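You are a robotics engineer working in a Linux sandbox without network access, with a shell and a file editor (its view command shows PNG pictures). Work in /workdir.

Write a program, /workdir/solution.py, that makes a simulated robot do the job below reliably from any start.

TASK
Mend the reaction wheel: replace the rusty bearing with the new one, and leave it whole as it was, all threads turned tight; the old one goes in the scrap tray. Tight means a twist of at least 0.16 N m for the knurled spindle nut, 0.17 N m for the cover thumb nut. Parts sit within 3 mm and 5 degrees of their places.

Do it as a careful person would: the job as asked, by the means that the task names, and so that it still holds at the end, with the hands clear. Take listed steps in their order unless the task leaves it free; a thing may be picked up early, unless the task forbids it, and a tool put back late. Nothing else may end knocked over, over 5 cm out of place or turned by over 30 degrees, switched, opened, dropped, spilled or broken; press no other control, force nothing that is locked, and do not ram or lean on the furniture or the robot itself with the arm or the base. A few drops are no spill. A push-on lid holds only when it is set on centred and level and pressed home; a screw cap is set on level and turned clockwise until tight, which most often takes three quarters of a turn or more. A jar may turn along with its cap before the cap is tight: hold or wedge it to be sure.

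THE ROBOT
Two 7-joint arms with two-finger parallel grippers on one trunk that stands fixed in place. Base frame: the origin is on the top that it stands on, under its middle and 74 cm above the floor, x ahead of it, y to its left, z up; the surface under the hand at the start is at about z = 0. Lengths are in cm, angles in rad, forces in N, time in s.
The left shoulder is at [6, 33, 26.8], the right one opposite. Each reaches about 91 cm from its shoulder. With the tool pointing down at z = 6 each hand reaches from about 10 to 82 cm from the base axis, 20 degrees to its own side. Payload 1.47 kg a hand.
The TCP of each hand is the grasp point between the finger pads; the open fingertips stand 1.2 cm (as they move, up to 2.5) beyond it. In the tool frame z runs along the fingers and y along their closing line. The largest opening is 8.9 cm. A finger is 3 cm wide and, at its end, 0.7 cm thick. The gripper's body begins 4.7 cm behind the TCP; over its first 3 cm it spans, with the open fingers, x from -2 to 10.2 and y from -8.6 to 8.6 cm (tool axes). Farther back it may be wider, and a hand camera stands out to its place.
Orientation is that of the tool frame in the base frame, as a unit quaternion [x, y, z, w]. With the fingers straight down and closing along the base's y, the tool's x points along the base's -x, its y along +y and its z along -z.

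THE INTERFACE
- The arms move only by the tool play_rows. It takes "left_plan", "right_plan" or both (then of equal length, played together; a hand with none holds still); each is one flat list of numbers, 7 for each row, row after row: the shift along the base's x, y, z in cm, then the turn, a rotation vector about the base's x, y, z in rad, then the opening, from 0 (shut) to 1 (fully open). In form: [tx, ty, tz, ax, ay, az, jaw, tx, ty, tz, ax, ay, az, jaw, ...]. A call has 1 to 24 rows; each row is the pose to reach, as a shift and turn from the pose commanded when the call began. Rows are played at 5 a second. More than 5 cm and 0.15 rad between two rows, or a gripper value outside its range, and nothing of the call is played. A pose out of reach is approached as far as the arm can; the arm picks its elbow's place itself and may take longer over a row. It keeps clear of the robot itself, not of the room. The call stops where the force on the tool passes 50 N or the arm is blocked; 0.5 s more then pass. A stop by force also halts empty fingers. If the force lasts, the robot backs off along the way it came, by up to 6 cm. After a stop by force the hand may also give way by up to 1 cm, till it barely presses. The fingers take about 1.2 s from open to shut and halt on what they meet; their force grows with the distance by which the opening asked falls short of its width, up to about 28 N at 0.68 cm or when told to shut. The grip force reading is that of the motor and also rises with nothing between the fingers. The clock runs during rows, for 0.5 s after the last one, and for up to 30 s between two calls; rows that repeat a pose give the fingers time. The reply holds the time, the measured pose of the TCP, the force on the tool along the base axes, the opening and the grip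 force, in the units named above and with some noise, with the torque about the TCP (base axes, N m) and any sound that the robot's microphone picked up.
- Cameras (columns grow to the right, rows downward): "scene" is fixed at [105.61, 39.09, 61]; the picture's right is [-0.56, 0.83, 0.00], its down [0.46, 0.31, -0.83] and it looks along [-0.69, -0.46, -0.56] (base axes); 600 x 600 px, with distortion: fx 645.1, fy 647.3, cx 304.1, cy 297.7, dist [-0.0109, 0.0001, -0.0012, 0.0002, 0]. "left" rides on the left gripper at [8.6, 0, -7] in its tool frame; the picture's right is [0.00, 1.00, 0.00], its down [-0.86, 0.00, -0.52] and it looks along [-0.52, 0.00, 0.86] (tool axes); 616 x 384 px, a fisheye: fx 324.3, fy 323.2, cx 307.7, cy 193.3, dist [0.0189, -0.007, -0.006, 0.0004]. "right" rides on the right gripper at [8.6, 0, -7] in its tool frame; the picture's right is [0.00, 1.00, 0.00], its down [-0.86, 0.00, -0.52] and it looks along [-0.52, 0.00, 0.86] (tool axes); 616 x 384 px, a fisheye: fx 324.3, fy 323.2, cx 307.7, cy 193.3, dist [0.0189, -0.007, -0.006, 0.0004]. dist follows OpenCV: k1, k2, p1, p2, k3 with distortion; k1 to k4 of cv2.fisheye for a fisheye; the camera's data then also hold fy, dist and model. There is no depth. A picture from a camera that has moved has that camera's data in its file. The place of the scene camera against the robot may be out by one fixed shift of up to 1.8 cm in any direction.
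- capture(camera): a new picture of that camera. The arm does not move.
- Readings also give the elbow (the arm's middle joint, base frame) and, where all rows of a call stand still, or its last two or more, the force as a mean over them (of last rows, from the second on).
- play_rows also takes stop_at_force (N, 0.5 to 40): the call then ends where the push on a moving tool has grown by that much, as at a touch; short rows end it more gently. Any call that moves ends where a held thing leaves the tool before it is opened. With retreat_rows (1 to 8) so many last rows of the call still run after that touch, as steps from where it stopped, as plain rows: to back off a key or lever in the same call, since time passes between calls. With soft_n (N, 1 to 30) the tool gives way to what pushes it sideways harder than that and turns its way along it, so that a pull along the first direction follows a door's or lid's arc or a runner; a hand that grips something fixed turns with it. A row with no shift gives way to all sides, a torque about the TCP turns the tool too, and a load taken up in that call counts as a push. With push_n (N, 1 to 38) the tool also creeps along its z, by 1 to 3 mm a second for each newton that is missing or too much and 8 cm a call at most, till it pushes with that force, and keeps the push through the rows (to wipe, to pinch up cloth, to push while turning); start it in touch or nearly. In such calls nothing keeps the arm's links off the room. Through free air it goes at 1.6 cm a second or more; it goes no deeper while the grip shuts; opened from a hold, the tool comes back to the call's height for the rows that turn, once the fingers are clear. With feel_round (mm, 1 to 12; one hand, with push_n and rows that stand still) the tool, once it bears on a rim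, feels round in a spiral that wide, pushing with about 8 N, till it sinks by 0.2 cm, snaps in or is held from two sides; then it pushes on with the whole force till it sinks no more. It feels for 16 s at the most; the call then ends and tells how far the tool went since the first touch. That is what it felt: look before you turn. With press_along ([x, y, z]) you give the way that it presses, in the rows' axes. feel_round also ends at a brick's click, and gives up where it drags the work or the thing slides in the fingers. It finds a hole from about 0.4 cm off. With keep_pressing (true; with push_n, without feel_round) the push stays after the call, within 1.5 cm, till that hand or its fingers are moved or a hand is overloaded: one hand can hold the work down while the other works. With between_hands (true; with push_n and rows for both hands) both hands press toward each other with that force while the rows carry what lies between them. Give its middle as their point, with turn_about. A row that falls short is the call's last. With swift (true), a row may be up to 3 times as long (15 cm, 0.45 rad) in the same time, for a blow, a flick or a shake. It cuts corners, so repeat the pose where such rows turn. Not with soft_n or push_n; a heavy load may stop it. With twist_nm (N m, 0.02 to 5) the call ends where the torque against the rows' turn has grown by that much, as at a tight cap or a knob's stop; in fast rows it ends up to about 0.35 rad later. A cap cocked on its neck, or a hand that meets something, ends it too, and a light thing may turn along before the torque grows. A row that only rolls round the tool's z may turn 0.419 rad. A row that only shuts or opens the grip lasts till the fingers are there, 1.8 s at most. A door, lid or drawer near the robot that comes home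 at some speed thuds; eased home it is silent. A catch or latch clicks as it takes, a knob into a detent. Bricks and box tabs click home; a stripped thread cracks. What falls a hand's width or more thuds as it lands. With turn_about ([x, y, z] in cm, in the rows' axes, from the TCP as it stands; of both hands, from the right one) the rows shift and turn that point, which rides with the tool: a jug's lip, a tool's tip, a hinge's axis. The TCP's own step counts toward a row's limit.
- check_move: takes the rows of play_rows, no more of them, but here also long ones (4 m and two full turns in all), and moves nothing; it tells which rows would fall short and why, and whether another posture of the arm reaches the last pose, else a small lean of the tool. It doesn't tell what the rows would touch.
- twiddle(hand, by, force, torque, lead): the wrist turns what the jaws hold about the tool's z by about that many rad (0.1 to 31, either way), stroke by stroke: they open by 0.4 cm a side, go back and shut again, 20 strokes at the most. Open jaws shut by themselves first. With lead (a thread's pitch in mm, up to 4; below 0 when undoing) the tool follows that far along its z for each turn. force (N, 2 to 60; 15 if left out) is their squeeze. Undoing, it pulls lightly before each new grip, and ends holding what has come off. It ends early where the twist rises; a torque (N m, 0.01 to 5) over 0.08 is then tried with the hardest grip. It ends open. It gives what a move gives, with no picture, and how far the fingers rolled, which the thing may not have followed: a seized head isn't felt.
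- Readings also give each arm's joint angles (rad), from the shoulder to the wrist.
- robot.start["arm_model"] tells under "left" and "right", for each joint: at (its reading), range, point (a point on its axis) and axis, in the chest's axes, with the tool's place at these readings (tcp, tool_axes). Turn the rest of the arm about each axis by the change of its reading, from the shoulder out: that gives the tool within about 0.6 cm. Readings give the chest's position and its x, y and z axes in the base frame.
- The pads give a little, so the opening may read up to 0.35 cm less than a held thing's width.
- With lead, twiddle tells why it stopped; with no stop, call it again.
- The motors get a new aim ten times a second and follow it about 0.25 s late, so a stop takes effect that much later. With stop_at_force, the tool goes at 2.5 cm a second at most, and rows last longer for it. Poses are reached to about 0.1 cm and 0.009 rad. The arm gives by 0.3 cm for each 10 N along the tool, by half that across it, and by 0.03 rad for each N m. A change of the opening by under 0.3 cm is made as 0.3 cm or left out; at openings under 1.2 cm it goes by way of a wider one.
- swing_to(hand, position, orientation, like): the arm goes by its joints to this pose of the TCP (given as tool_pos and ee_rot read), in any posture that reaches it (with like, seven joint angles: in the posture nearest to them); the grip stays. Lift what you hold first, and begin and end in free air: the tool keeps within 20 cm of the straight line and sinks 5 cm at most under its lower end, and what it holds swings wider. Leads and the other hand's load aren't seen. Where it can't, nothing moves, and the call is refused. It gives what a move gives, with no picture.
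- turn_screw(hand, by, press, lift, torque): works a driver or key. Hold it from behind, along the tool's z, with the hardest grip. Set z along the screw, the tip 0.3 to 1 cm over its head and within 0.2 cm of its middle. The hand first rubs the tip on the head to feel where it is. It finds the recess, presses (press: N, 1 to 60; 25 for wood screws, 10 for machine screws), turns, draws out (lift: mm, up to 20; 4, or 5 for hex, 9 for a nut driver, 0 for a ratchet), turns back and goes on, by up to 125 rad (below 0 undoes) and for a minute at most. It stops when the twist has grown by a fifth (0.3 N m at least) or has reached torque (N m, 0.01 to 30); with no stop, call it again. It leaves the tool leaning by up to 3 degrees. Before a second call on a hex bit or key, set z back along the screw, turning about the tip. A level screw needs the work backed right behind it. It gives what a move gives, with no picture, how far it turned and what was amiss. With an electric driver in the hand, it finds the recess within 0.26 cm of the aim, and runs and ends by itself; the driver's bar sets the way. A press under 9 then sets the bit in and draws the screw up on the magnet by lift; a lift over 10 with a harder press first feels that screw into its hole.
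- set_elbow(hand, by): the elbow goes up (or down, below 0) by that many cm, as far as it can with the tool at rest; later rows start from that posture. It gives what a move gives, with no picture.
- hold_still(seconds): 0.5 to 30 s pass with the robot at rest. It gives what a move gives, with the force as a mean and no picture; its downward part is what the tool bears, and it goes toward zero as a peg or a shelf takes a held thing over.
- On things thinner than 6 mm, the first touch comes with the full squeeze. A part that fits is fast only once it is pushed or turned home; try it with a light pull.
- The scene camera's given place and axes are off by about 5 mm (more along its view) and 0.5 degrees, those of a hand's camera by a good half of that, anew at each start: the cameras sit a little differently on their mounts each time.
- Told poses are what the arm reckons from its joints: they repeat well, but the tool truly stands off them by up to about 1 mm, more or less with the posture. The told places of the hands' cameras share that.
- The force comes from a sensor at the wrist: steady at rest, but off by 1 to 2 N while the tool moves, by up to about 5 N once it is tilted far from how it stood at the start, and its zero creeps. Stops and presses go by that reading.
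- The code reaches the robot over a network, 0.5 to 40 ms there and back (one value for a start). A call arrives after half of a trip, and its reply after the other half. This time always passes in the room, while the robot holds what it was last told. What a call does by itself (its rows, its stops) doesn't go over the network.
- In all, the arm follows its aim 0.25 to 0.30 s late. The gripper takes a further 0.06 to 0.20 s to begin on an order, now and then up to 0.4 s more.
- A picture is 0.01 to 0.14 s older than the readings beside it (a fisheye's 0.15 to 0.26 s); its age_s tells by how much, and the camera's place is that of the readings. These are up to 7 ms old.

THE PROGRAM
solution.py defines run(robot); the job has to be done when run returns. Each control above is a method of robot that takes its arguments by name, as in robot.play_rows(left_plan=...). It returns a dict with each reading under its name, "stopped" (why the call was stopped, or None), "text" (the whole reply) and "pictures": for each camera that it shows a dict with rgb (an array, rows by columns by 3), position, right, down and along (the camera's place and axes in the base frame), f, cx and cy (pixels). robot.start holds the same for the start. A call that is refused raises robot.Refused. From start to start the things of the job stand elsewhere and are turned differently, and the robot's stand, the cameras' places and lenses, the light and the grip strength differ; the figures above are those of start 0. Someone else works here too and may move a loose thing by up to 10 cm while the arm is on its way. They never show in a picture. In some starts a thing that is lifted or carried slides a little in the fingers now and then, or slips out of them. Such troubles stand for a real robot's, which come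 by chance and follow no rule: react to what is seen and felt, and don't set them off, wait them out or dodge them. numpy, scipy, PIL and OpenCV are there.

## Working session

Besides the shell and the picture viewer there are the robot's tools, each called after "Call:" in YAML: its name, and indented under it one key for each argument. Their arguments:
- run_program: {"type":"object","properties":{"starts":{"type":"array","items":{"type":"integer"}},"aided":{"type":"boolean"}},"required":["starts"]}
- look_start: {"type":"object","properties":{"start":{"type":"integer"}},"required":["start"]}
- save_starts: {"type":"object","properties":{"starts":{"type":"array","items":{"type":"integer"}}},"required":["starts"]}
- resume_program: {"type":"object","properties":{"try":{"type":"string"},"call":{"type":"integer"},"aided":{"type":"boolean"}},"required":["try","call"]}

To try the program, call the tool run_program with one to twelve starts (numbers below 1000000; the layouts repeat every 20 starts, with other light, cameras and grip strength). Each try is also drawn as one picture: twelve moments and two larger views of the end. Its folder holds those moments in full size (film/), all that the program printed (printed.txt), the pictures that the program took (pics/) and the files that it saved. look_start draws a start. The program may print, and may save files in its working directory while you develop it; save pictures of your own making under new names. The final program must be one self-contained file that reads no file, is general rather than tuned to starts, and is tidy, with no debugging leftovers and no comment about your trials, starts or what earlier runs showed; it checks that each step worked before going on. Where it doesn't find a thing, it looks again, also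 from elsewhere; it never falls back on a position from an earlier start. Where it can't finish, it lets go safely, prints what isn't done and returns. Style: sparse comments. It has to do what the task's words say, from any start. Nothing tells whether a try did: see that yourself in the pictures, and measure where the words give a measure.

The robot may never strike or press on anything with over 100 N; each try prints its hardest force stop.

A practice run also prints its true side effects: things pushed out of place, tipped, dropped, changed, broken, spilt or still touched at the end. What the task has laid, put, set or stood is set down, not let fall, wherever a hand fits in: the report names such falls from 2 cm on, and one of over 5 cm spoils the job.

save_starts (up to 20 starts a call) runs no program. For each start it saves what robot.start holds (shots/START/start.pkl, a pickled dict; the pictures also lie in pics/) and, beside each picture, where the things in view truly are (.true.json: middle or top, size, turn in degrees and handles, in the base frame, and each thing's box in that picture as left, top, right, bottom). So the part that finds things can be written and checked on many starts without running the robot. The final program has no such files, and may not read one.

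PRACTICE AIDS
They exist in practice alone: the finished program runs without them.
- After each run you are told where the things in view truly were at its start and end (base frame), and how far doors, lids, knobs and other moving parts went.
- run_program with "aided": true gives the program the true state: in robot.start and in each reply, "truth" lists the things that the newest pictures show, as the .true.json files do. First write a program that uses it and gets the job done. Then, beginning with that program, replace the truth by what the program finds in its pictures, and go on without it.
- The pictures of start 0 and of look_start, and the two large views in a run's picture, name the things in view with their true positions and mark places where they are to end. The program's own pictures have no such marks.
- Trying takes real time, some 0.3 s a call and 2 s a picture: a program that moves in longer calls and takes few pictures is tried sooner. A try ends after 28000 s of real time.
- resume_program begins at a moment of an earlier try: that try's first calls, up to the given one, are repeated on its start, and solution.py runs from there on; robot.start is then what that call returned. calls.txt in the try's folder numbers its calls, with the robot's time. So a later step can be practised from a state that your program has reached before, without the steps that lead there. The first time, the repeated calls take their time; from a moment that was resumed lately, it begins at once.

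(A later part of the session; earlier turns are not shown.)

```bash
cd /workdir && cat src/e_arm.py src/f_room.py
```

```text
class Pose:
    """A tool pose: the TCP, the camera side's direction (not wrapped), and a lean of the fingers that way."""

    def __init__(self, place, heading, lean=0.0):
        self.place, self.heading, self.lean = np.array(place, float), heading, lean

    @property
    def axes(self):
        return about_z(self.heading) @ turn([0, -self.lean, 0]) @ np.diag([1.0, -1.0, -1.0])

    def raised(self, by):
        return Pose(self.place + by * UP, self.heading, self.lean)

    def at_height(self, z):
        return Pose(at(self.place, z), self.heading, self.lean)

    def rolled_to(self, heading):
        return Pose(self.place, heading, self.lean)

    def toward(self, other, step=4.0, swing=0.13, pivot=None):
        """Rows from here to the other pose: straight, or curving round a pivot."""
        a, b = (np.array([*p.place, p.heading, p.lean]) for p in (self, other))
        length, angle = norm(b[:3] - a[:3]), norm(b[3:] - a[3:])
        if pivot is not None:
            for q in a, b:
                q[:2] = gap(q, pivot), bearing_of(q[:2] - pivot[:2])
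            length = norm([b[0] - a[0], max(a[0], b[0]) * (b[1] - a[1]), b[2] - a[2]])
        count = max(1, math.ceil(max(length / step, angle / swing) - 1e-6))
        rows = [a + (b - a) * (i + 1) / count for i in range(count)]
        return [Pose(q[:3] if pivot is None else at(pivot + q[0] * ray(q[1]), q[2]), q[3], q[4]) for q in rows]


class Load:
    """A held part and its pose in the tool frame."""

    def __init__(self, part, arm):
        self.part = part
        self.note(arm, part.place, part.axes)

    def note(self, arm, place, axes):
        self.offset, self.axes = (place - arm.place) @ arm.axes, arm.axes.T @ axes

    @property
    def lean(self):
        """The lean of the tool at which the part is level."""
        lean = math.atan2(self.axes[0, 2], -self.axes[2, 2])
        return lean if abs(lean) > 0.02 else 0.0

    def pose_for(self, place, heading, lean=None):
        pose = Pose(place, heading, self.lean if lean is None else lean)
        pose.place = pose.place - pose.axes @ self.offset
        return pose

    def heading_for(self, yaw):
        return yaw - bearing_of(Pose(UP, 0, self.lean).axes @ self.axes[:, 0])


class Arm:
    OPEN = 8.88

    def __init__(self, robot, name):
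        self.robot, self.name = robot, name
        self.side = 1 if name == "left" else -1
        self.shoulder = np.array([6.0, 33.0 * self.side, 26.8])
        self.mount, self.calibrated = np.zeros(6), False
        self.opening, self.load = self.OPEN, None
        self.read(robot.start)
        self.aim_at_reading()

    def read(self, reply):
        def value(key):
            return reply[f"{self.name}_{key}"]

        self.place, self.axes = np.array(value("tool_pos")), Rotation.from_quat(value("ee_rot")).as_matrix()
        self.force = np.array(reply.get(f"{self.name}_mean force", value("wrist_force")))
        self.width, self.elbow = value("grip_width"), np.array(value("elbow"))
        self.roll = self.side * value("joint angles")[6]

    def aim_at_reading(self):
        guess = self.azimuth(self.place) + self.roll
        heading = guess + wrap(bearing_of(self.axes[:, 1]) + PI / 2 - guess)
        self.pose = Pose(self.place, heading, math.atan2(self.axes[:, 2] @ ray(heading), -self.axes[2, 2]))
        self.aim_place, self.aim_axes = self.place, self.axes

    def azimuth(self, point):
        return bearing_of(np.asarray(point)[:2] - self.shoulder[:2])

    def polar(self, radius, azimuth, z, roll=0.0):
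        return Pose(at(self.shoulder + radius * ray(azimuth), z), azimuth + roll)

    def wrist(self, pose):
        fingers, out = pose.axes[:, 2], ray(self.azimuth(pose.place))
        return pose.place - 24.7 * fingers - 7.6 * (out - (out @ fingers) * fingers)

    def in_range(self, pose):
        wrist = self.wrist(pose) - self.shoulder
        return norm(wrist) < 62.5 and wrist @ ray(self.azimuth(pose.place)) > 11.5

    def forearm(self, pose):
        """Points along the forearm, with the elbow taken to stand high."""
        wrist = self.wrist(pose)
        way = wrist - self.shoulder
        span = min(norm(way), 64.0)
        rise = math.acos(np.clip((29.8 ** 2 + span ** 2 - 35.1 ** 2) / (2 * 29.8 * span), -1, 1))
        rise += math.atan2(way[2], math.hypot(way[0], way[1]))
        elbow = self.shoulder + 29.8 * (math.cos(rise) * ray(bearing_of(way)) + math.sin(rise) * UP)
        return wrist + (elbow - wrist) * np.array([[0.0], [0.2], [0.4], [0.7]])

    def plan(self, poses, openings):
        rows, before = [], np.zeros(3)
        for pose, opening in zip(poses, openings):
            swing = rotvec(pose.axes @ self.aim_axes.T)
            other_way = swing * (1 - 2 * PI / max(norm(swing), 1e-9))
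            before = min(swing, other_way, key=lambda v: norm(v - before)) if norm(swing) > 0.1 else swing
            rows += [*(pose.place - self.aim_place), *before, min(opening / self.OPEN, 1.0)]
        return [float(v) for v in rows]

    def can_follow(self, poses):
        poses = poses[::-1][::len(poses) // 20 + 1][::-1]
        try:
            reply = self.robot.check_move(**{f"{self.name}_plan": self.plan(poses, [self.opening] * len(poses))})
        except self.robot.Refused:
            return False
        return "fall short" not in reply["text"]

    def play(self, poses, openings=None, **options):
        """Goes through the poses. Returns whether a stop that the options asked for ended it."""
        openings = openings or [self.opening] * len(poses)
        for i in range(0, len(poses), 24):
            rows = slice(i, i + 24)
            reply = self.robot.play_rows(**{f"{self.name}_plan": self.plan(poses[rows], openings[rows])}, **options)
            if self.played(reply, poses[rows], openings[rows][-1], "push_n" in options):
                return True
        return False

    def played(self, reply, poses, opening, pressed=False):
        start, stop = self.pose, reply["stopped"] or ""
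        fell_short = "out of reach" in reply["text"]
        self.read(reply)
        self.opening = opening
        if "on the row's line" in stop:
            way = poses[-1].place - start.place
            place = start.place + way * ((self.place - start.place) @ way) / (way @ way)
            self.pose = Pose(place, start.heading, start.lean)
            self.aim_place = place
        elif stop or fell_short or pressed:
            self.aim_at_reading()
        else:
            self.pose = poses[-1]
            self.aim_place, self.aim_axes = self.pose.place, self.pose.axes
        if self.load and opening == 0 and self.width < self.load.part.width - 1.0:
            part, self.load = self.load.part, None
            part.place, part.seated = at(self.place, 0), False
            raise Slipped(f"the {part.name} slipped out of the fingers")
        if fell_short or "passed its limit" in stop or "blocked" in stop:
            raise Trouble(f"the {self.name} arm did not get through: {stop or 'out of reach'}")
        return bool(stop)

    def go(self, pose, step=4.0, rest=0):
        self.play(self.pose.toward(pose, step) + [pose] * rest)

    def settle(self, pose, within=0.04):
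        """Goes to the pose and trims away what the readings show to be left over."""
        self.go(pose, 2.5, rest=1)
        for _ in range(3):
            miss, twist = pose.place - self.place, rotvec(pose.axes @ self.axes.T)
            if norm(miss * (1, 1, 0.4)) < within and norm(twist) < 0.007:
                break
            self.aim_place, self.aim_axes = self.aim_place - 0.8 * miss, turn(-0.8 * twist) @ self.aim_axes
            self.play([pose, pose])

    def feel_to(self, z, force, step=0.2):
        """Moves straight up or down to a height; returns whether it met resistance first."""
        return self.play(self.pose.toward(self.pose.at_height(z), step), stop_at_force=force)

    def set_opening(self, opening):
        self.play([self.pose], [opening])

    def rest(self):
        self.read(self.robot.hold_still(seconds=0.5))
        return self.force

    def look(self):
        self.rest()
        picture = self.robot.capture(camera=self.name)["pictures"][self.name]
        return Shot(picture, self.place, self.axes, self.width, self.mount)

    def raise_elbow(self):
        if self.elbow[2] < self.forearm(self.pose)[-1, 2] - 6:
            try:
                self.read(self.robot.set_elbow(hand=self.name, by=25))
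            except self.robot.Refused:
                pass


def play_together(robot, paths):
    count = max(map(len, paths.values()))
    for i in range(0, count, 24):
        rows = {arm: (path + path[-1:] * (count - len(path)))[i:i + 24] for arm, path in paths.items()}
        reply = robot.play_rows(**{f"{arm.name}_plan": arm.plan(poses, [arm.opening] * 24) for arm, poses in rows.items()})
        for arm in rows:
            arm.read(reply)
            arm.aim_at_reading()
        for arm, poses in rows.items():
            arm.played(reply, poses, arm.opening)


def beyond(a, b):
    """Signed distance to a corner, from the signed distances to its two faces."""
    return np.hypot(np.maximum(a, 0), np.maximum(b, 0)) + np.minimum(np.maximum(a, b), 0)


class Block:
    """An upright box with rounded corners that stands on the table."""

    def __init__(self, centre, top, radius=0.0, half=(0.0, 0.0), yaw=0.0):
        self.centre, self.top, self.radius, self.half, self.frame = at(centre, 0), top, radius, half, about_z(yaw)

    def distance(self, points):
        x, y, z = np.moveaxis((points - self.centre) @ self.frame, -1, 0)
        return beyond(beyond(np.abs(x) - self.half[0], np.abs(y) - self.half[1]) - self.radius, z - self.top)


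ROBOT_BLOCKS = [Block((0, 0), 8, 4.8), Block((0, 0), 11, 1.0, (7, 1.5)), Block((-3, 0), 70, 1.8, (3, 0)),
                Block((6, 33), 3, 6.5), Block((6, -33), 3, 6.5), Block((6, 33), 32, 4.8), Block((6, -33), 32, 4.8)]


def hand_balls(width):
    """Balls (x, y, z, radius) in the tool frame that fill the hand."""
    half, tip = width / 2, finger_reach(width)
    finger = [(x, half + 0.45, tip - 0.55, 0.6) for x in (-0.9, 0, 0.9)]
    finger += [(x, half + 0.7, tip - 2.2, 0.95) for x in (-0.7, 0.7)]
    finger += [(0, half + 1.2, tip - 4.5, 1.7), (0, half + 1.9, -5.8, 2.2)]
    body = [(0, 0, -7.2, 2.6), (8.3, 0, -7.3, 2.7), (8.6, 0, -9.5, 2.8), (5, 0, -12, 2.5),
            (0, 0, -11.5, 4.6), (0, 0, -17, 5.5), (0, 0, -23, 5.5)]
    return np.array([(x, s * y, z, r) for x, y, z, r in finger for s in EITHER] + body)


class Room:
    """What is known to stand on the table."""

    def __init__(self, parts):
        self.parts = parts
        self.wheel, self.wheel_yaw, self.tray, self.tray_yaw, self.leaflet = None, 0.0, None, 0.0, None

    def wheel_blocks(self):
        if self.wheel is None:
            return []
        return [Block(self.wheel, 1.4, 0, (9, 6.5), self.wheel_yaw), Block(self.wheel, 5.3, 5.4),
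                Block(self.wheel, 5.3, 0, (7.9, 1.0), self.wheel_yaw), Block(self.wheel, 7.3, 0.6),
                *(Block(self.wheel + s * STUD_SPAN * ray(self.wheel_yaw), 6.8, 0.4) for s in EITHER)]

    @staticmethod
    def part_blocks(part):
        z = part.place[2]
        if isinstance(part, Cover):
            ears = Block(part.place, z + 0.5, 0, (7.9, 1.0), bearing_of(part.axes[:, 0]))
            return [ears, Block(part.place, z + 0.5, 5.4), Block(part.place, z + part.height, 2.5)]
        if isinstance(part, Flywheel):
            return [Block(part.place, z + 1.6, part.radius), Block(part.place, z + part.height, 1.8)]
        return [Block(part.place, z + part.height, part.radius)]

    def obstacles(self, without=()):
        """`without` may name parts, and "wheel" for the wheel with all that sits on it."""
        found = ROBOT_BLOCKS + ([self.leaflet] if self.leaflet else [])
        if "wheel" not in without:
            found += self.wheel_blocks()
        if self.tray is not None:
            found += [Block(self.tray + (TRAY[i] / 2 - 0.15) * s * ray(self.tray_yaw + i * PI / 2), TRAY[2], 0,
                            (0.15, TRAY[1 - i] / 2), self.tray_yaw + i * PI / 2) for i in (0, 1) for s in EITHER]
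        for part in self.parts:
            if part.place is not None and part not in without and not (part.seated and "wheel" in without):
                found += self.part_blocks(part)
        return found

    def in_tray(self, place):
        return (np.abs((place - self.tray) @ about_z(self.tray_yaw))[:2] < np.array(TRAY[:2]) / 2 - 1.0).all()

    def clearances(self, arm, poses, width, without=()):
        """The gap between the hand with its load and the nearest obstacle, for each pose."""
        balls = hand_balls(width)
        if arm.load:
            part, without = arm.load.part, [*without, arm.load.part]
            rim = [at((part.radius - 0.4) * k * ray(a), 0.4) for a in np.arange(16) * PI / 8 for k in (0.5, 1)]
            balls = np.vstack([balls, np.c_[arm.load.offset + np.array(rim) @ arm.load.axes.T, [0.4] * len(rim)]])
        points = np.array([pose.place + balls[:, :3] @ pose.axes.T for pose in poses])
        gaps = np.min([(o.distance(points) - balls[:, 3]).min(1) for o in self.obstacles(without)], axis=0)
        if self.leaflet:
            gaps = np.minimum(gaps, self.leaflet.distance(np.array([arm.forearm(p) for p in poses])).min(1) - 5.5)
        return gaps

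    def route(self, arm, goal, without=()):
        """Rows that take the hand up, across and down to the goal, as low as is safe; or None."""
        start = arm.pose
        width = arm.width if arm.load else arm.opening
        ends = self.clearances(arm, [start, goal], width, without)
        step = 3.0 if arm.load else 4.2
        vias = [None] if self.wheel is None else [None, self.wheel]
        options = []
        for lift, via, pivot, turning in itertools.product((0, 2.5, 5, 9, 15, 24), vias, (None, arm.shoulder), (0, 1, 2)):
            z = max(start.place[2], goal.place[2]) + lift
            a, b = start.at_height(z), goal.at_height(z)
            first = Pose(a.place, arm.azimuth(a.place) + b.heading - arm.azimuth(b.place), a.lean)
            last = Pose(b.place, arm.azimuth(b.place) + a.heading - arm.azimuth(a.place), b.lean)
            stops = [[a, b], [a, first, b], [a, last, b]][turning]
            if via is not None:
                stops = [a, Pose(at(via, z), arm.azimuth(via) + (first, last)[turning % 2].heading
                                 - arm.azimuth((first, last)[turning % 2].place)), b]
            cost = lift + 3 * (via is not None) + 0.3 * (pivot is not None) + 0.6 * (turning > 0)
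            options.append((cost, [start] + stops + [goal], pivot))
        checks = 0
        for _, stops, pivot in sorted(options, key=lambda o: o[0]):
            legs = [(p, q) for p, q in zip(stops, stops[1:])
                    if norm(q.place - p.place) + abs(q.heading - p.heading) + abs(q.lean - p.lean) > 1e-6]
            fine = [start] + [r for p, q in legs for r in p.toward(q, 1.5, 0.15, pivot)]
            needed = np.full(len(fine), 1.5)
            for end, margin in zip((start, goal), ends):
                near = np.array([gap(p.place, end.place) < 3 for p in fine])
                needed[near] = np.minimum(needed[near], margin - 0.2)
            between = [p for p in fine if min(norm(p.place - start.place), norm(p.place - goal.place)) > 2]
            if not all(map(arm.in_range, between)) and arm.in_range(start) and arm.in_range(goal):
                continue
            if (self.clearances(arm, fine, width, without) < needed).any():
                continue
            rows = []
            for p, q in legs:
                rolling = norm(q.place - p.place) + abs(q.lean) + abs(p.lean) < 1e-6 and not arm.load
                rows += ([p] if rolling and not rows else []) + p.toward(q, step, 0.4 if rolling else 0.13, pivot) + [q]
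            rows = rows or [goal]
            if arm.can_follow(rows):
                return rows
            checks += 1
            if checks > 5:
                break
        return None
```

```bash
cd /workdir && cat src/g_job.py
```

```text
HOVER = 7.0
ROLL_LIMIT = 2.3
TIGHT_TWISTS = (0.27, 0.23, 0.2)


class Job:
    def __init__(self, robot):
        self.robot = robot
        self.arms = [Arm(robot, "left"), Arm(robot, "right")]
        self.arm = self.main = self.arms[0]
        self.thumb_nuts = [ThumbNut(), ThumbNut()]
        self.cover, self.spindle_nut, self.flywheel = Cover(), SpindleNut(), Flywheel()
        self.old, self.new = OldBearing(), NewBearing()
        self.stack = [*self.thumb_nuts, self.cover, self.spindle_nut, self.flywheel, self.old]
        self.room = Room([*self.stack, self.new])
        self.table = self.table_room = None
        self.taken_spots, self.lost = [], set()

    # Moving about

    def look(self):
        shot = self.arm.look()
        shot.screen = self.room.leaflet
        return shot

    def travel(self, goal, without=()):
        self.arm.raise_elbow()
        rows = self.room.route(self.arm, goal, without)
        if rows is None:
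            raise Trouble(f"no clear way for the {self.arm.name} arm to {goal.place.round()}")
        self.arm.play(rows + [goal])

    def use(self, arm):
        """Makes this the working arm and takes the other one out of its way."""
        if arm is not self.arm:
            self.travel(self.parked(self.arm))
            self.arm = arm

    @staticmethod
    def parked(arm):
        return arm.polar(30, 0.7 * arm.side, 38)

    def reachable(self, arm, pose):
        """Asks the robot whether the arm can come down to the pose."""
        high = arm.polar(np.clip(gap(pose.place, arm.shoulder), 28, 50), arm.azimuth(pose.place), 30)
        rows = arm.pose.raised(3).toward(high, 12, 0.6, arm.shoulder) if gap(arm.pose.place, pose.place) > 25 else []
        before = rows[-1] if rows else arm.pose
        return arm.can_follow(rows + before.toward(pose.raised(HOVER), 12, 0.6, arm.shoulder) + [pose])

    def best_pose(self, options, width, without=(), least=0.3):
        """The cheapest of the (cost, arm, pose) options that has room and is in reach."""
        ranked = []
        for cost, arm, pose in options:
            if arm.in_range(pose) and arm.in_range(pose.raised(HOVER)):
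                room = self.room.clearances(arm, [pose, pose.raised(3), pose.raised(HOVER)], width, without).min()
                roll = abs(pose.heading - arm.azimuth(pose.place))
                if room > least and roll < ROLL_LIMIT:
                    ranked.append((cost + 0.4 * roll - min(room, 2.5), arm, pose))
        failed = []
        for _, arm, pose in sorted(ranked, key=lambda r: r[0]):
            if any(a is arm and abs(p.heading - pose.heading) < 0.5 and abs(p.lean - pose.lean) < 0.1
                   and gap(p.place, pose.place) < 2 for a, p in failed):
                continue
            if self.reachable(arm, pose):
                return arm, pose
            failed.append((arm, pose))
            if len(failed) > 12:
                break
        raise Trouble("no way to get the hand there")

    def views_over(self, point, z, rolls, reach=52):
        """Pictures from above a point, with the hand rolled several ways."""
        arm, shots = self.arm, []
        radius = np.clip(gap(point, arm.shoulder), 22, reach)
        for roll in sorted(rolls, reverse=arm.roll > 0):
            pose = arm.polar(radius, arm.azimuth(point), z, roll)
            if self.room.clearances(arm, [pose], arm.opening)[0] > 1.0:
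                try:
                    self.travel(pose)
                except Slipped:
                    raise
                except Trouble:
                    continue
                shots.append(self.look())
        return shots

    # Getting to know the bench

    def sweep(self, radius, azimuth):
        """Both hands look round from high up."""
        shots = []
        play_together(self.robot, {a: a.pose.toward(a.pose.at_height(36)) for a in self.arms})
        senses = {a: math.copysign(1, a.roll) for a in self.arms}
        for i, roll in enumerate((2.3, 0.77, -0.77, -2.3)):
            goals = {a: a.polar(radius, azimuth * a.side, 36, roll * senses[a]) for a in self.arms}
            play_together(self.robot, {a: a.pose.toward(goal, 4, 0.4 if i else 0.13, a.shoulder) + [goal]
                                       for a, goal in goals.items()})
            shots += [a.look() for a in self.arms]
        return shots

    def survey(self):
        room, shots = self.room, []
        for radius, azimuth in ((28, -0.3), (46, -0.2), (32, 0.9)):
            shots += self.sweep(radius, azimuth)
            found = spot_wheel(shots)
            if found:
                break
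        else:
            raise Trouble("the wheel was not found")
        self.place_wheel(*found)
        backs = [room.wheel_yaw + s * PI / 2 + d for s in EITHER for d in np.arange(-0.56, 0.57, 0.08)]
        room.leaflet = Leaflet.spot(shots, room.wheel, backs)
        self.note_loose_things(shots)

        self.arm = self.main = max(self.arms, key=self.merit)
        idle = next(a for a in self.arms if a is not self.main)
        idle.play(idle.pose.toward(self.parked(idle), pivot=idle.shoulder))
        high = self.views_over(room.wheel, 34, (-2.2, -0.75, 0.75, 2.2), 48)
        for shot in shots + high:
            shot.screen = None
        room.leaflet = (Leaflet.spot(shots + high, room.wheel, backs)
                        or Leaflet.spot(shots + high, room.wheel, np.arange(0, 2 * PI, 0.08)))
        self.calibrate(high)
        self.note_loose_things(shots + high)
        self.map_table(shots + high)
        if room.tray is None:
            self.find_tray()
        if self.new.place is None:
            self.search(self.new)

    def place_wheel(self, centre, yaw):
        self.room.wheel, self.room.wheel_yaw = at(centre, 0), yaw
        for part in self.room.parts:
            part.seat = at(centre, part.seat_z)
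        for nut, side in zip(self.thumb_nuts, EITHER):
            nut.seat = nut.seat + side * STUD_SPAN * ray(yaw)
        for part in self.stack:
            part.place, part.axes, part.seated = part.seat, about_z(yaw), True

    def note_loose_things(self, shots):
        room = self.room
        for shot in shots:
            shot.screen = room.leaflet
        room.tray, room.tray_yaw = spot_tray(shots, room.wheel, 55) or (None, 0.0)
        plate = room.wheel_blocks()[0]
        rings = [at(xy, 0) for xy, score in spot_blue_rings(shots, room.wheel, 55) if score > 0.3]
        self.new.place = next((p for p in rings if plate.distance(p) > 1.0), None)

    def map_table(self, shots):
        """For each point of the table, how far bare top reaches round it."""
        self.table = Patch(self.room.wheel, 50, 0.5)
        room = ndimage.distance_transform_edt(np.pad(bare_table(shots, self.table, self.room.wheel), 1))[1:-1, 1:-1]
        room *= self.table.step
        regions, _ = ndimage.label(room > 2.5)
        beside_wheel = np.unique(regions[(self.table.away(self.room.wheel) < 17) & (regions > 0)])
        self.table_room = room * np.isin(regions, beside_wheel)

    def free_rolls(self, arm, place, width, swivel=0.0):
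        """The widest run of headings at which the hand has room at this place on the wheel."""
        headings = arm.azimuth(place) - swivel + np.linspace(-ROLL_LIMIT, ROLL_LIMIT, 47)
        poses = [Pose(place, h) for h in headings]
        free = np.minimum(*(self.room.clearances(arm, [p.raised(z) for p in poses], width, ["wheel"]) for z in (0, 4))) > 0.7
        runs, count = ndimage.label(free & arm.in_range(poses[0]) & arm.in_range(poses[0].raised(HOVER)))
        if not count:
            return headings[23], headings[23]
        run = headings[runs == np.bincount(runs)[1:].argmax() + 1]
        return run[0], run[-1]

    def merit(self, arm):
        """How well an arm is placed for the job."""
        sites = [nut.seat + nut.grip * UP for nut in (*self.thumb_nuts, self.spindle_nut)]
        strokes = [np.ptp(self.free_rolls(arm, site, 4.0)) for site in sites]
        radii = [gap(site, arm.shoulder) for site in sites]
        errands = [arm.in_range(Pose(at(p, 3), 0)) for p in (self.room.tray, self.new.place) if p is not None]
        return (3 * min(min(strokes), 2.5) + 0.3 * sum(strokes) + 0.7 * sum(errands)
                - 0.15 * max(0, 27 - min(radii)) - 0.1 * max(0, max(radii) - 50))

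    def calibrate(self, high):
        """Fits the wheel's pose and the camera's mount together, from all sides and two distances."""
        room, arm = self.room, self.arm
        fit = Fit(high, WHEEL, room.wheel, about_z(room.wheel_yaw), [1, 1, 0.5, 0, 0, 0.1], (8, 6, 4, 3, 2)) if high else None
        if fit and fit.support > 0.25:
            self.place_wheel(fit.place, fit.yaw)
        shots = list(high)
        for heights in ((12.5, 16, 12.5, 16), (15, 13, 19, 13), (20, 14, 14, 20)):
            for roll, z in zip(sorted((-2.2, -0.75, 0.75, 2.2), reverse=arm.roll > 0), heights):
                shots += self.views_over(room.wheel, z, [roll], 66)
            if len(shots) < len(high) + 2:
                continue
            fit = Fit(shots, WHEEL, room.wheel, about_z(room.wheel_yaw),
                      [1, 1, 0.01, 0, 0, 0.1] + [0.3] * 3 + [0.005] * 3, (12, 9, 6, 4, 3, 2, 1.5))
            if fit.support > 0.35:
                arm.mount[:], arm.calibrated = fit.mount, True
                self.place_wheel(fit.place, fit.yaw)
                return
        raise Trouble("the wheel could not be measured")

    # Finding loose things

    def sight(self, part, shots, near, span, bases=(0.0,), tilt=0.0):
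        """Looks for the part in the shots and notes where it is."""
        others = [p for p in self.room.parts if p is not part and p.place is not None and p not in self.lost
                  and not p.seated and p.radius < 2]

        def allowed(place):
            on_wheel = self.room.wheel_blocks()[0].distance(at(place, 0)) < 0
            return (place[2] > 0.6) == on_wheel and all(gap(place, p.place) > 1.8 for p in others)

        lift = 0.05 if self.arm.calibrated and len(bases) == 1 else 0.3
        fit = find_part(shots, part, near, span, bases, allowed, tilt, lift)
        if fit:
            part.place, part.axes = fit.place, fit.axes
            self.lost.discard(part)
            part.seated = gap(fit.place, part.seat) < 0.4 and fit.place[2] < part.entry_z - 0.1
        return fit

    def search(self, part):
        """Looks for a part from ever more places."""
        room = self.room
        self.lost.add(part)
        near = room.wheel if part.place is None else part.place
        part.place = None
        self.open_hand(Arm.OPEN)
        for point, z, span in ((near, 18, 16), (near, 28, 28), (room.wheel, 30, 45), (self.arm.polar(30, 0, 0).place, 30, 40)):
            shots = self.views_over(point, z, (-1.9, 0, 1.9), 64 if z < 20 else 54)
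            if not shots:
                continue
            if self.sight(part, shots, point, span):
                return
            if gap(point, room.wheel) < span and self.sight(part, shots, room.wheel, 10, np.arange(1, 8.6, 0.5), 0.15):
                return
        raise Trouble(f"the {part.name} was not found")

    def find_tray(self):
        room = self.room
        near = room.wheel if room.tray is None else room.tray
        for point, z, span in ((near, 26, 25), (room.wheel, 33, 55), (self.arm.polar(30, 0, 0).place, 33, 50)):
            shots = self.views_over(point, z, (-1.9, 0, 1.9))
            found = shots and spot_tray(shots, point, span)
            if found:
                room.tray, room.tray_yaw = found
                return
        raise Trouble("the scrap tray was not found")

    # Picking up and laying down

    def open_hand(self, opening):
        if abs(self.arm.opening - opening) > 0.05:
            self.arm.set_opening(opening)

    def grasps(self, part, arms):
        """(cost, arm, pose) for the ways to take hold of a part."""
        for arm in arms:
            azimuth = arm.azimuth(part.place)
            headings = [(0.0, azimuth + roll) for roll in np.arange(-2.1, 2.2, 0.3)]
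            if part.keyed:
                ears = azimuth + wrap(bearing_of(part.axes[:, 0]) - azimuth, PI)
                headings = [(3.0, h) for _, h in headings] + [(0.0, ears + k * PI) for k in (-1, 0, 1)]
            for (cost, heading), lean in itertools.product(headings, (0, 0.2, 0.35, 0.5, 0.7, -0.2)):
                if not lean or not part.seated and abs(heading - azimuth) < 1.0:
                    yield cost + 4 * bool(lean) + 4 * abs(lean) + 8 * (arm is not self.main), arm, self.grasp(part, heading, lean)

    @staticmethod
    def grasp(part, heading, lean):
        """The pose that holds the part's axis between the pads, with the fingertips as low as when upright."""
        tip = finger_reach(part.width)
        rise = part.grip - tip + tip * math.cos(lean) + 1.4 * abs(math.sin(lean))
        back = (rise - part.height + 0.4) * math.tan(lean)
        return Pose(part.place + rise * UP - back * ray(heading), heading, lean)

    def pick_up(self, part, arms=None):
        opening = part.width + (1.2 if part.seated else 2.2)
        without = [part, "wheel"] if part.place[2] > 0.6 else [part]
        for _ in range(4):
            arm, pose = self.best_pose(self.grasps(part, arms or self.arms), opening, without)
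            self.use(arm)
            self.travel(pose.raised(HOVER))
            if part.place[2] > 0.6:
                break
            self.open_hand(max(opening, 7.0))
            believed, ears = part.place, bearing_of(part.axes[:, 0])
            shot = self.look()
            if not (self.sight(part, [shot], believed, 1.5, [believed[2]]) or self.sight(part, [shot], believed, 13)):
                self.search(part)
                without = [part, "wheel"] if part.place[2] > 0.6 else [part]
                continue
            part.place[2] = believed[2] if gap(part.place, believed) < 1.5 else 0.0
            swing = wrap(bearing_of(part.axes[:, 0]) - ears, PI) * part.keyed
            if gap(part.place, believed) < 1.2 and abs(swing) < 0.15:
                pose = self.grasp(part, pose.heading + swing, pose.lean)
                break
        else:
            raise Trouble(f"the {part.name} does not stay where it is seen")
        self.open_hand(opening)
        self.come_down(pose, part)
        self.close_on(part)
        self.lift(part)

    def come_down(self, pose, part):
        """Brings the open fingers down round a part."""
        arm = self.arm
        arm.settle(pose.raised(part.height + finger_reach(arm.opening) - part.grip + 0.8), 0.06)
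        if arm.feel_to(pose.place[2], 7, 0.45):
            arm.feel_to(arm.pose.place[2] + 3, 20, 0.5)
            if not part.seated:
                self.lost.add(part)
            raise Trouble(f"the fingers met something at the {part.name}")

    def close_on(self, part):
        arm = self.arm
        arm.play([arm.pose] * 2, [0, 0])
        if abs(arm.width - part.width) > 0.35:
< truncated lines 313-400 >
... arm.load.axes[:, 0]))
        self.let_go(spread)

    def let_go(self, spread):
        arm = self.arm
        arm.load = None
        arm.set_opening(min(arm.width + spread, Arm.OPEN))
        arm.play([arm.pose.raised(z) for z in (0.6, 2, 4, HOVER - 1, HOVER, HOVER, HOVER)])

    def hold(self, part):
        """Gets the part into a hand, from wherever it is."""
        if self.arm.load:
            return
        if part in self.lost:
            self.search(part)
        if part.seated and part.pitch:
            self.use(self.main)
            self.unscrew(part)
        else:
            self.pick_up(part)

    def scrap(self, part):
        """Lays the part in the tray."""
        room = self.room
        self.hold(part)
        arm, load = self.arm, self.arm.load
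        for _ in range(4):
            try:
                _, pose = self.best_pose(self.tray_poses(arm, load), part.width + 0.9, least=0.2)
            except Trouble:
                other = next(a for a in self.arms if a is not arm)
                self.put_aside(part, self.arms)
                self.pick_up(part, [other])
                arm, load = self.arm, self.arm.load
                continue
            self.travel(pose.raised(HOVER + 3 * arm.in_range(pose.raised(HOVER + 3))))
            believed, believed_yaw = room.tray, room.tray_yaw
            found = spot_tray([self.look()], believed, 14)
            if not found:
                self.find_tray()
                continue
            room.tray, room.tray_yaw = found
            if gap(room.tray, believed) < 1.5 and abs(wrap(room.tray_yaw - believed_yaw, PI)) < 0.2:
                break
        else:
            raise Trouble("the tray cannot be reached")
        _, pose = self.best_pose(self.tray_poses(arm, load), part.width + 0.9, least=0.1)
        spot = at(pose.place + pose.axes @ load.offset, TRAY_FLOOR)
        self.travel(pose.raised(4.0))
        self.lay_down(pose, spot, 0.9)
        self.check_tray(part, [self.look()])

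    def tray_poses(self, arm, load):
        for x, y, roll, lean in itertools.product((0, -2.5, 2.5), (0, -1, 1), np.arange(-2.1, 2.2, 0.3), (0, 0.2, 0.35, 0.5, -0.2)):
            spot = self.room.tray + about_z(self.room.tray_yaw) @ (x, y, TRAY_FLOOR + load.part.radius * abs(math.sin(lean)))
            if not lean or abs(roll) < 0.7:
                yield 0.3 * abs(x) + abs(y) + 8 * abs(lean), arm, load.pose_for(spot, arm.azimuth(spot) + roll, load.lean + lean)

    def check_tray(self, part, shots):
        room = self.room
        for again in (False, True):
            shots = self.views_over(room.tray, 17, (-1.2, 1.2), 64) if again else shots
            if shots:
                room.tray, room.tray_yaw = spot_tray(shots, room.tray, 14) or (room.tray, room.tray_yaw)
                if self.sight(part, shots, room.tray, 6, [TRAY_FLOOR]) and room.in_tray(part.place):
                    return
        self.lost.add(part)
        raise Trouble(f"the {part.name} is not in the tray")

    # Threads

    def over_thread(self, nut, z):
        """Goes over a nut's thread. Returns the headings between which the hand can roll there."""
        arm, site, width = self.arm, at(nut.seat, z), nut.width + 1.0
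        low, high = self.free_rolls(arm, site, width)
        options = [(abs(h - (low + high) / 2), arm, Pose(site, h)) for h in np.linspace(low, high, 9)]
        _, middle = self.best_pose(options, width, ["wheel"])
        self.travel(middle.raised(4.0), [nut])
        low, high = self.free_rolls(arm, site, width, arm.roll - middle.heading + arm.azimuth(site))
        ends = []
        for end in (low, high):
            tries = np.linspace(end, middle.heading, 6)[:-1]
            ends.append(next((h for h in tries if arm.can_follow([middle] + middle.toward(middle.rolled_to(h), swing=0.3))),
                             middle.heading))
        if ends[1] - ends[0] < 0.6:
            raise Trouble(f"no room to turn the {nut.name}")
        return ends

    def stroke(self, nut, heading, step=0.4):
        """Rows that roll the hand to a heading and follow the thread's pitch."""
        pose = self.arm.pose
        end = Pose(pose.place + nut.pitch * (heading - pose.heading) / (2 * PI) * UP, heading)
        return pose.toward(end, swing=step)

    def roll_back(self, nut, heading):
        """Opens the fingers and rolls back on the thread's axis. Returns the force reading of the free hand."""
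        arm = self.arm
        pose = Pose(at(nut.seat, nut.place[2] + nut.grip), arm.pose.heading)
        rows = [pose, pose] + pose.toward(pose.rolled_to(heading), swing=0.4)
        arm.play(rows + rows[-1:] * 2, [arm.opening] + [nut.width + 0.9] * (len(rows) + 1))
        return arm.force

    def held_down(self, rows, free_force):
        """Plays the rows with shut fingers, then pulls a little: is the nut still on its thread?"""
        pulled = rows[-1].raised(0.3)
        self.arm.play(rows + [pulled] * 4, [0] * (len(rows) + 4))
        return self.arm.force[2] - free_force[2] < -1.7

    def unscrew(self, nut):
        arm = self.arm
        self.open_hand(nut.width + 1.2)
        low, high = self.over_thread(nut, nut.place[2] + nut.grip)
        arm.play([arm.pose] + arm.pose.toward(arm.pose.rolled_to(low), swing=0.4))
        self.come_down(Pose(nut.place + nut.grip * UP, low), nut)
        free_force = arm.rest()
        for _ in range(math.ceil(80 / (high - low))):
            rows = [arm.pose] + self.stroke(nut, high)
            held = self.held_down(rows, free_force)
            if abs(arm.width - nut.width) > 0.35:
                self.open_hand(nut.width + 1.2)
                self.lost.add(nut)
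                raise Trouble(f"the fingers missed the {nut.name}")
            nut.place = at(nut.seat, min(rows[-1].place[2] - nut.grip, nut.start_z))
            if not held and not arm.feel_to(arm.pose.place[2] + 0.8, 5, 0.2):
                nut.place = at(nut.seat, arm.place[2] - nut.grip)
                self.note_load(nut)
                return self.lift(nut)
            free_force = self.roll_back(nut, low)
        raise Trouble(f"the {nut.name} does not come off")

    def feel_for_hole(self, force):
        arm = self.arm
        arm.play([arm.pose] * 2, push_n=force, feel_round=4)

    def underside(self):
        return (self.arm.place + self.arm.axes @ self.arm.load.offset)[2]

    def start_thread(self, nut):
        """Sets the held nut on its thread and turns it until it has caught. Returns the stroke's headings."""
        arm, load = self.arm, self.arm.load
        low, high = self.over_thread(nut, nut.entry_z + load.offset[2] - 1.0)
        arm.play(arm.pose.toward(arm.pose.rolled_to(high), swing=0.13) + [arm.pose.rolled_to(high)] * 2)
        self.confirm_load()
        for attempt in range(4):
            arm.settle(load.pose_for(at(nut.seat, nut.entry_z + 0.4), high))
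            arm.feel_to(nut.start_z + load.offset[2] - 0.4, 3, 0.13)
            if attempt or self.underside() > nut.start_z + 0.3:
                self.feel_for_hole(6)
            if self.underside() < nut.start_z + 0.3:
                pose = Pose(arm.pose.place, arm.pose.heading)
                arm.play([pose] + pose.toward(pose.rolled_to(low), swing=0.3), push_n=4, twist_nm=0.12)
                depth = self.underside()
                arm.go(arm.pose.raised(0.15))
                if arm.feel_to(arm.pose.place[2] + 0.8, 5, 0.12) and self.underside() < depth + 0.35:
                    nut.place, nut.seated, arm.load = at(nut.seat, min(depth, nut.start_z)), True, None
                    return low, high
            arm.go(arm.pose.at_height(nut.entry_z + load.offset[2] + 0.6), 0.7)
            arm.play(arm.pose.toward(Pose(arm.pose.place, high), swing=0.13))
        raise Trouble(f"the {nut.name} does not catch its thread")

    def screw_on(self, nut):
        arm = self.arm
        if arm.load:
            low, high = self.start_thread(nut)
        else:
            self.open_hand(nut.width + 1.2)
            low, high = self.over_thread(nut, nut.place[2] + nut.grip)
            self.come_down(Pose(at(nut.seat, nut.place[2] + nut.grip), arm.pose.heading), nut)
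        for _ in range(math.ceil(80 / (high - low))):
            self.roll_back(nut, high)
            self.regrip(nut)
            seated = arm.play(self.stroke(nut, low), twist_nm=0.1)
            nut.place = at(nut.seat, max(nut.place[2] - nut.pitch * (high - arm.pose.heading) / (2 * PI), nut.seat_z))
            if seated and self.tighten(nut, low, high):
                self.let_go(1.2)
                return
        raise Trouble(f"the {nut.name} does not get tight")

    def regrip(self, nut):
        self.arm.play([self.arm.pose] * 2, [0, 0])
        if abs(self.arm.width - nut.width) > 0.35:
            self.open_hand(nut.width + 1.2)
            self.lost.add(nut)
            raise Trouble(f"the fingers missed the {nut.name}")

    def tighten(self, nut, low, high):
        """Turns slowly from a fresh grip until the nut has twice withstood more than the twist asked for."""
        arm, stood = self.arm, 0
        middle = min((low + high) / 2 + 0.6, high)
        for twist in np.repeat(TIGHT_TWISTS, 2):
            self.roll_back(nut, middle)
            self.regrip(nut)
            stood += arm.play(self.stroke(nut, max(middle - 0.9, low), 0.04), twist_nm=float(twist))
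            if stood == 2:
                return True
        return bool(stood)

    # Putting the wheel together

    def confirm_load(self):
        """Before an insertion: a part that sits badly in the fingers is laid down to be taken afresh."""
        load = self.arm.load
        seen = self.check_load()
        if not seen or abs(load.lean) > 0.06 or abs(load.offset[0]) > 0.3:
            self.put_aside(load.part)
            raise Trouble(f"the {load.part.name} shifted in the fingers")

    def slide_on(self, part):
        arm, load = self.arm, self.arm.load
        azimuth, above = arm.azimuth(part.seat), at(part.seat, part.entry_z + 2.0)
        headings = azimuth + np.arange(-2.1, 2.2, 0.3)
        if part.keyed:
            headings = azimuth + wrap(load.heading_for(self.room.wheel_yaw) - azimuth, PI) + PI * np.array([-1, 0, 1])
        _, pose = self.best_pose([(0, arm, load.pose_for(part.seat, h)) for h in headings], part.width + 1.2, ["wheel"])
        self.travel(load.pose_for(above, pose.heading))
        self.confirm_load()
        heading = pose.heading + part.keyed * wrap(load.heading_for(self.room.wheel_yaw) - pose.heading, PI)
        for attempt in range(2):
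            arm.go(load.pose_for(at(part.seat, part.entry_z + 1.2), heading))
            arm.settle(load.pose_for(at(part.seat, part.entry_z + 0.4), heading))
            for _ in range(4):
                arm.feel_to(arm.pose.place[2] - self.underside() + part.seat_z - 0.5, 4, 0.2)
                if self.underside() < part.seat_z + 0.3:
                    part.place, part.axes, part.seated = part.seat, about_z(self.room.wheel_yaw), True
                    return self.let_go(1.2)
                self.feel_for_hole(7)
            part.place = at(part.seat, self.underside())
            self.lift(part)
            self.confirm_load()
        self.put_aside(part)
        raise Trouble(f"the {part.name} does not go down")

    def check_seat(self, part):
        """Measures the part's height on its axis."""
        for again in (False, True):
            shots = self.views_over(part.seat, part.seat_z + part.grip + HOVER + 2, (-1.2, 1.2), 66) if again else [self.look()]
            fits = [Fit(shots, part.shape, part.seat + z * UP, part.axes, [0.04, 0.04, 0.2, 0, 0, 0.02 * part.keyed], (3, 2, 1.5))
                    for z in np.arange(0, part.entry_z - part.seat_z + 0.3, 0.3) if shots]
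            fit = max(fits, key=lambda f: f.support - 0.03 * f.place[2], default=None)
            if fit and fit.support > 0.35 and abs(fit.place[2] - part.seat_z) < 0.25:
                return
        if fit and fit.support > 0.35:
            part.place = at(part.seat, fit.place[2])
            self.put_aside(part)
        else:
            self.lost.add(part)
        raise Trouble(f"the {part.name} does not sit right")

    def put_on(self, part):
        if part in self.lost and not self.arm.load:
            self.search(part)
        if not part.seated:
            self.hold(part)
            if self.arm is not self.main or abs(self.arm.load.lean) > 0.06:
                self.put_aside(part)
                self.hold(part)
                if self.arm is not self.main or abs(self.arm.load.lean) > 0.06:
                    raise Trouble(f"the {part.name} is not held upright")
        self.use(self.main)
        if part.pitch:
            self.screw_on(part)
        elif self.arm.load:
            self.slide_on(part)
        self.check_seat(part)

    # The whole job

    def back_off(self):
        """After trouble: gets the hand into free air, leaving a part that is stuck where it is."""
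        arm = self.arm
        if arm.load and arm.pose.place[2] < 13 and arm.feel_to(13, 14, 0.4):
            self.lost.add(arm.load.part)
            arm.load.part.place, arm.load = at(arm.place, 0), None
        if not arm.load:
            self.open_hand(min(arm.width + 1.0, Arm.OPEN) if arm.opening == 0 else arm.opening)
            if arm.pose.place[2] < 13:
                arm.feel_to(13, 14, 0.5)

    def persist(self, step, part):
        for _ in range(7):
            try:
                return step(part)
            except Trouble as trouble:
                print(f"{trouble}; trying again")
                if isinstance(trouble, Slipped):
                    self.lost.add(part)
                self.back_off()
        raise Trouble(f"giving up on the {part.name}")

    def steps(self):
        off = [(f"take off the {p.name}", self.put_aside, p) for p in self.stack[:-1]]
        on = [(f"fit the {p.name}", self.put_on, p) for p in [self.new, *self.stack[-2::-1]]]
        return off + [("lay the rusty bearing in the tray", self.scrap, self.old)] + on

    def withdraw(self):
        """Sets down what is held and takes the hand clear."""
        arm = self.arm
        for action in (self.back_off, lambda: arm.load and self.put_aside(arm.load.part),
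                       lambda: arm.load and (arm.feel_to(2.4, 5, 0.4), self.let_go(1.2)),
                       lambda: self.travel(self.parked(arm))):
            try:
                action()
            except (Trouble, self.robot.Refused) as trouble:
                print(trouble)


def run(robot):
    job = Job(robot)
    steps = job.steps()
    try:
        job.survey()
        while steps:
            job.persist(*steps[0][1:])
            steps.pop(0)
    except (Trouble, robot.Refused) as trouble:
        print(f"Stopped: {trouble}. Not done: {'; '.join(name for name, _, _ in steps)}.")
    job.withdraw()
    if not steps:
        print("The wheel is mended and the rusty bearing lies in the tray.")
```

```bash
cd /workdir && sed -n 305,405p src/g_job.py
```

```text
            if not part.seated:
                self.lost.add(part)
            raise Trouble(f"the fingers met something at the {part.name}")

    def close_on(self, part):
        arm = self.arm
        arm.play([arm.pose] * 2, [0, 0])
        if abs(arm.width - part.width) > 0.35:
            arm.set_opening(part.width + 1.5)
            self.lost.add(part)
            raise Trouble(f"the fingers missed the {part.name}")
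        self.note_load(part)

    def note_load(self, part):
        load = self.arm.load = Load(part, self.arm)
        load.offset[1] = 0.0

    def lift(self, part):
        """Draws the held part straight up, off its pin if it sits on one."""
        arm = self.arm
        on_wheel = part.place[2] > 0.6
        top = arm.pose.place[2] + (part.entry_z + 0.6 - part.place[2] if on_wheel else 0)
        for _ in range(5):
            if arm.pose.place[2] > top - 0.05 or not arm.feel_to(top, 14, 0.4):
                break
            self.give_way()
        else:
            raise Trouble(f"the {part.name} sticks")
        part.seated = False
        arm.go(arm.pose.raised(1.6 if on_wheel else 5.0), 1.7)

    def give_way(self):
        """Moves sideways with whatever pushes on the held part."""
        arm = self.arm
        shift = np.clip(0.015 * at(arm.rest(), 0), -0.15, 0.15)
        arm.go(Pose(arm.pose.place + shift, arm.pose.heading, arm.pose.lean))

    def check_load(self):
        """Measures how far the held part has slid down the fingers. Returns whether it was seen."""
        arm, load = self.arm, self.arm.load
        shot = self.look()
        place, axes = arm.place + arm.axes @ load.offset, arm.axes @ load.axes
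        wide = load.part.radius > 2
        leeway = [0.1, 0.1, 0.4, 0.03, 0.03, 0.05 * load.part.keyed] if wide else [0.04, 0.04, 0.3, 0, 0, 0]
        fits = [Fit([shot], load.part.shape, place - slide * UP, axes, leeway, (6, 4, 3, 2, 1.5) if wide else (4, 3, 2, 1.5))
                for slide in (0, -0.25, 0.25, 0.5, 0.75, 1.0)]
        fit = max(fits, key=lambda f: f.support - 0.05 * norm(f.place - place))
        if fit.support < 0.35:
            return False
        if norm(fit.place - place) > 0.2 or norm(rotvec(fit.axes @ axes.T)) > 0.025:
            load.note(arm, fit.place, fit.axes)
        return True

    def free_spots(self, part, arms):
        """Places on bare table for a part, the roomiest and nearest first."""
        room, points = self.room, self.table.points(0.0)
        space = np.min([o.distance(points) for o in room.obstacles([part])], axis=0)
        for spot in self.taken_spots:
            space = np.minimum(space, self.table.away(spot) - 4)
        space = np.minimum(space, self.table_room) - part.radius
        score = np.minimum(space, 7.0) - 0.12 * self.table.away(room.wheel) - 50 * (space < 1.5)
        for arm in arms:
            radius = self.table.away(arm.shoulder)
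            score = score - 0.5 * np.maximum(np.abs(radius - 43) - 15, 0) - 50 * (np.abs(radius - 44) > 22)
        for tall in ROBOT_BLOCKS + [room.leaflet] * bool(room.leaflet):
            score = score - 0.4 * np.maximum(13 - tall.distance(points + 10 * UP), 0)
        return [at(xy, 0) for xy, _ in self.table.peaks(score, 5, 6, -20)]

    def put_aside(self, part, arms=None):
        """Lays a part on a free bit of table that the given arms can reach."""
        self.hold(part)
        arm, load = self.arm, self.arm.load
        options = [(0.7 * rank, arm, load.pose_for(spot, arm.azimuth(spot) + roll))
                   for rank, spot in enumerate(self.free_spots(part, arms or {arm, self.main}))
                   for roll in np.arange(-1.8, 1.9, 0.3)]
        _, pose = self.best_pose(options, part.width + 2.2)
        spot = at(pose.place + pose.axes @ load.offset, 0)
        self.travel(pose.raised(5.0))
        self.check_load()
        self.lay_down(load.pose_for(spot, pose.heading), spot, 1.6)
        self.sight(part, [self.look()], spot, 2.0)
        part.place[2] = 0.0

    def lay_down(self, pose, spot, spread):
        arm, part = self.arm, self.arm.load.part
        arm.go(pose.at_height(arm.pose.place[2]))
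        early = arm.feel_to(pose.place[2] + 0.7, 5, 0.45)
        if early and arm.pose.place[2] > pose.place[2] + 1.1:
            arm.go(pose.raised(5.0), 2)
            self.taken_spots.append(spot)
            raise Trouble(f"something lies where the {part.name} was to go")
        if not arm.feel_to(pose.place[2] - 0.8, 3.5, 0.17):
            arm.go(pose.raised(5.0), 2)
            self.taken_spots.append(spot)
            raise Trouble(f"nothing bears the {part.name} there")
        part.place, part.axes = spot.copy(), about_z(bearing_of(arm.axes @ arm.load.axes[:, 0]))
        self.let_go(spread)

    def let_go(self, spread):
        arm = self.arm
        arm.load = None
```

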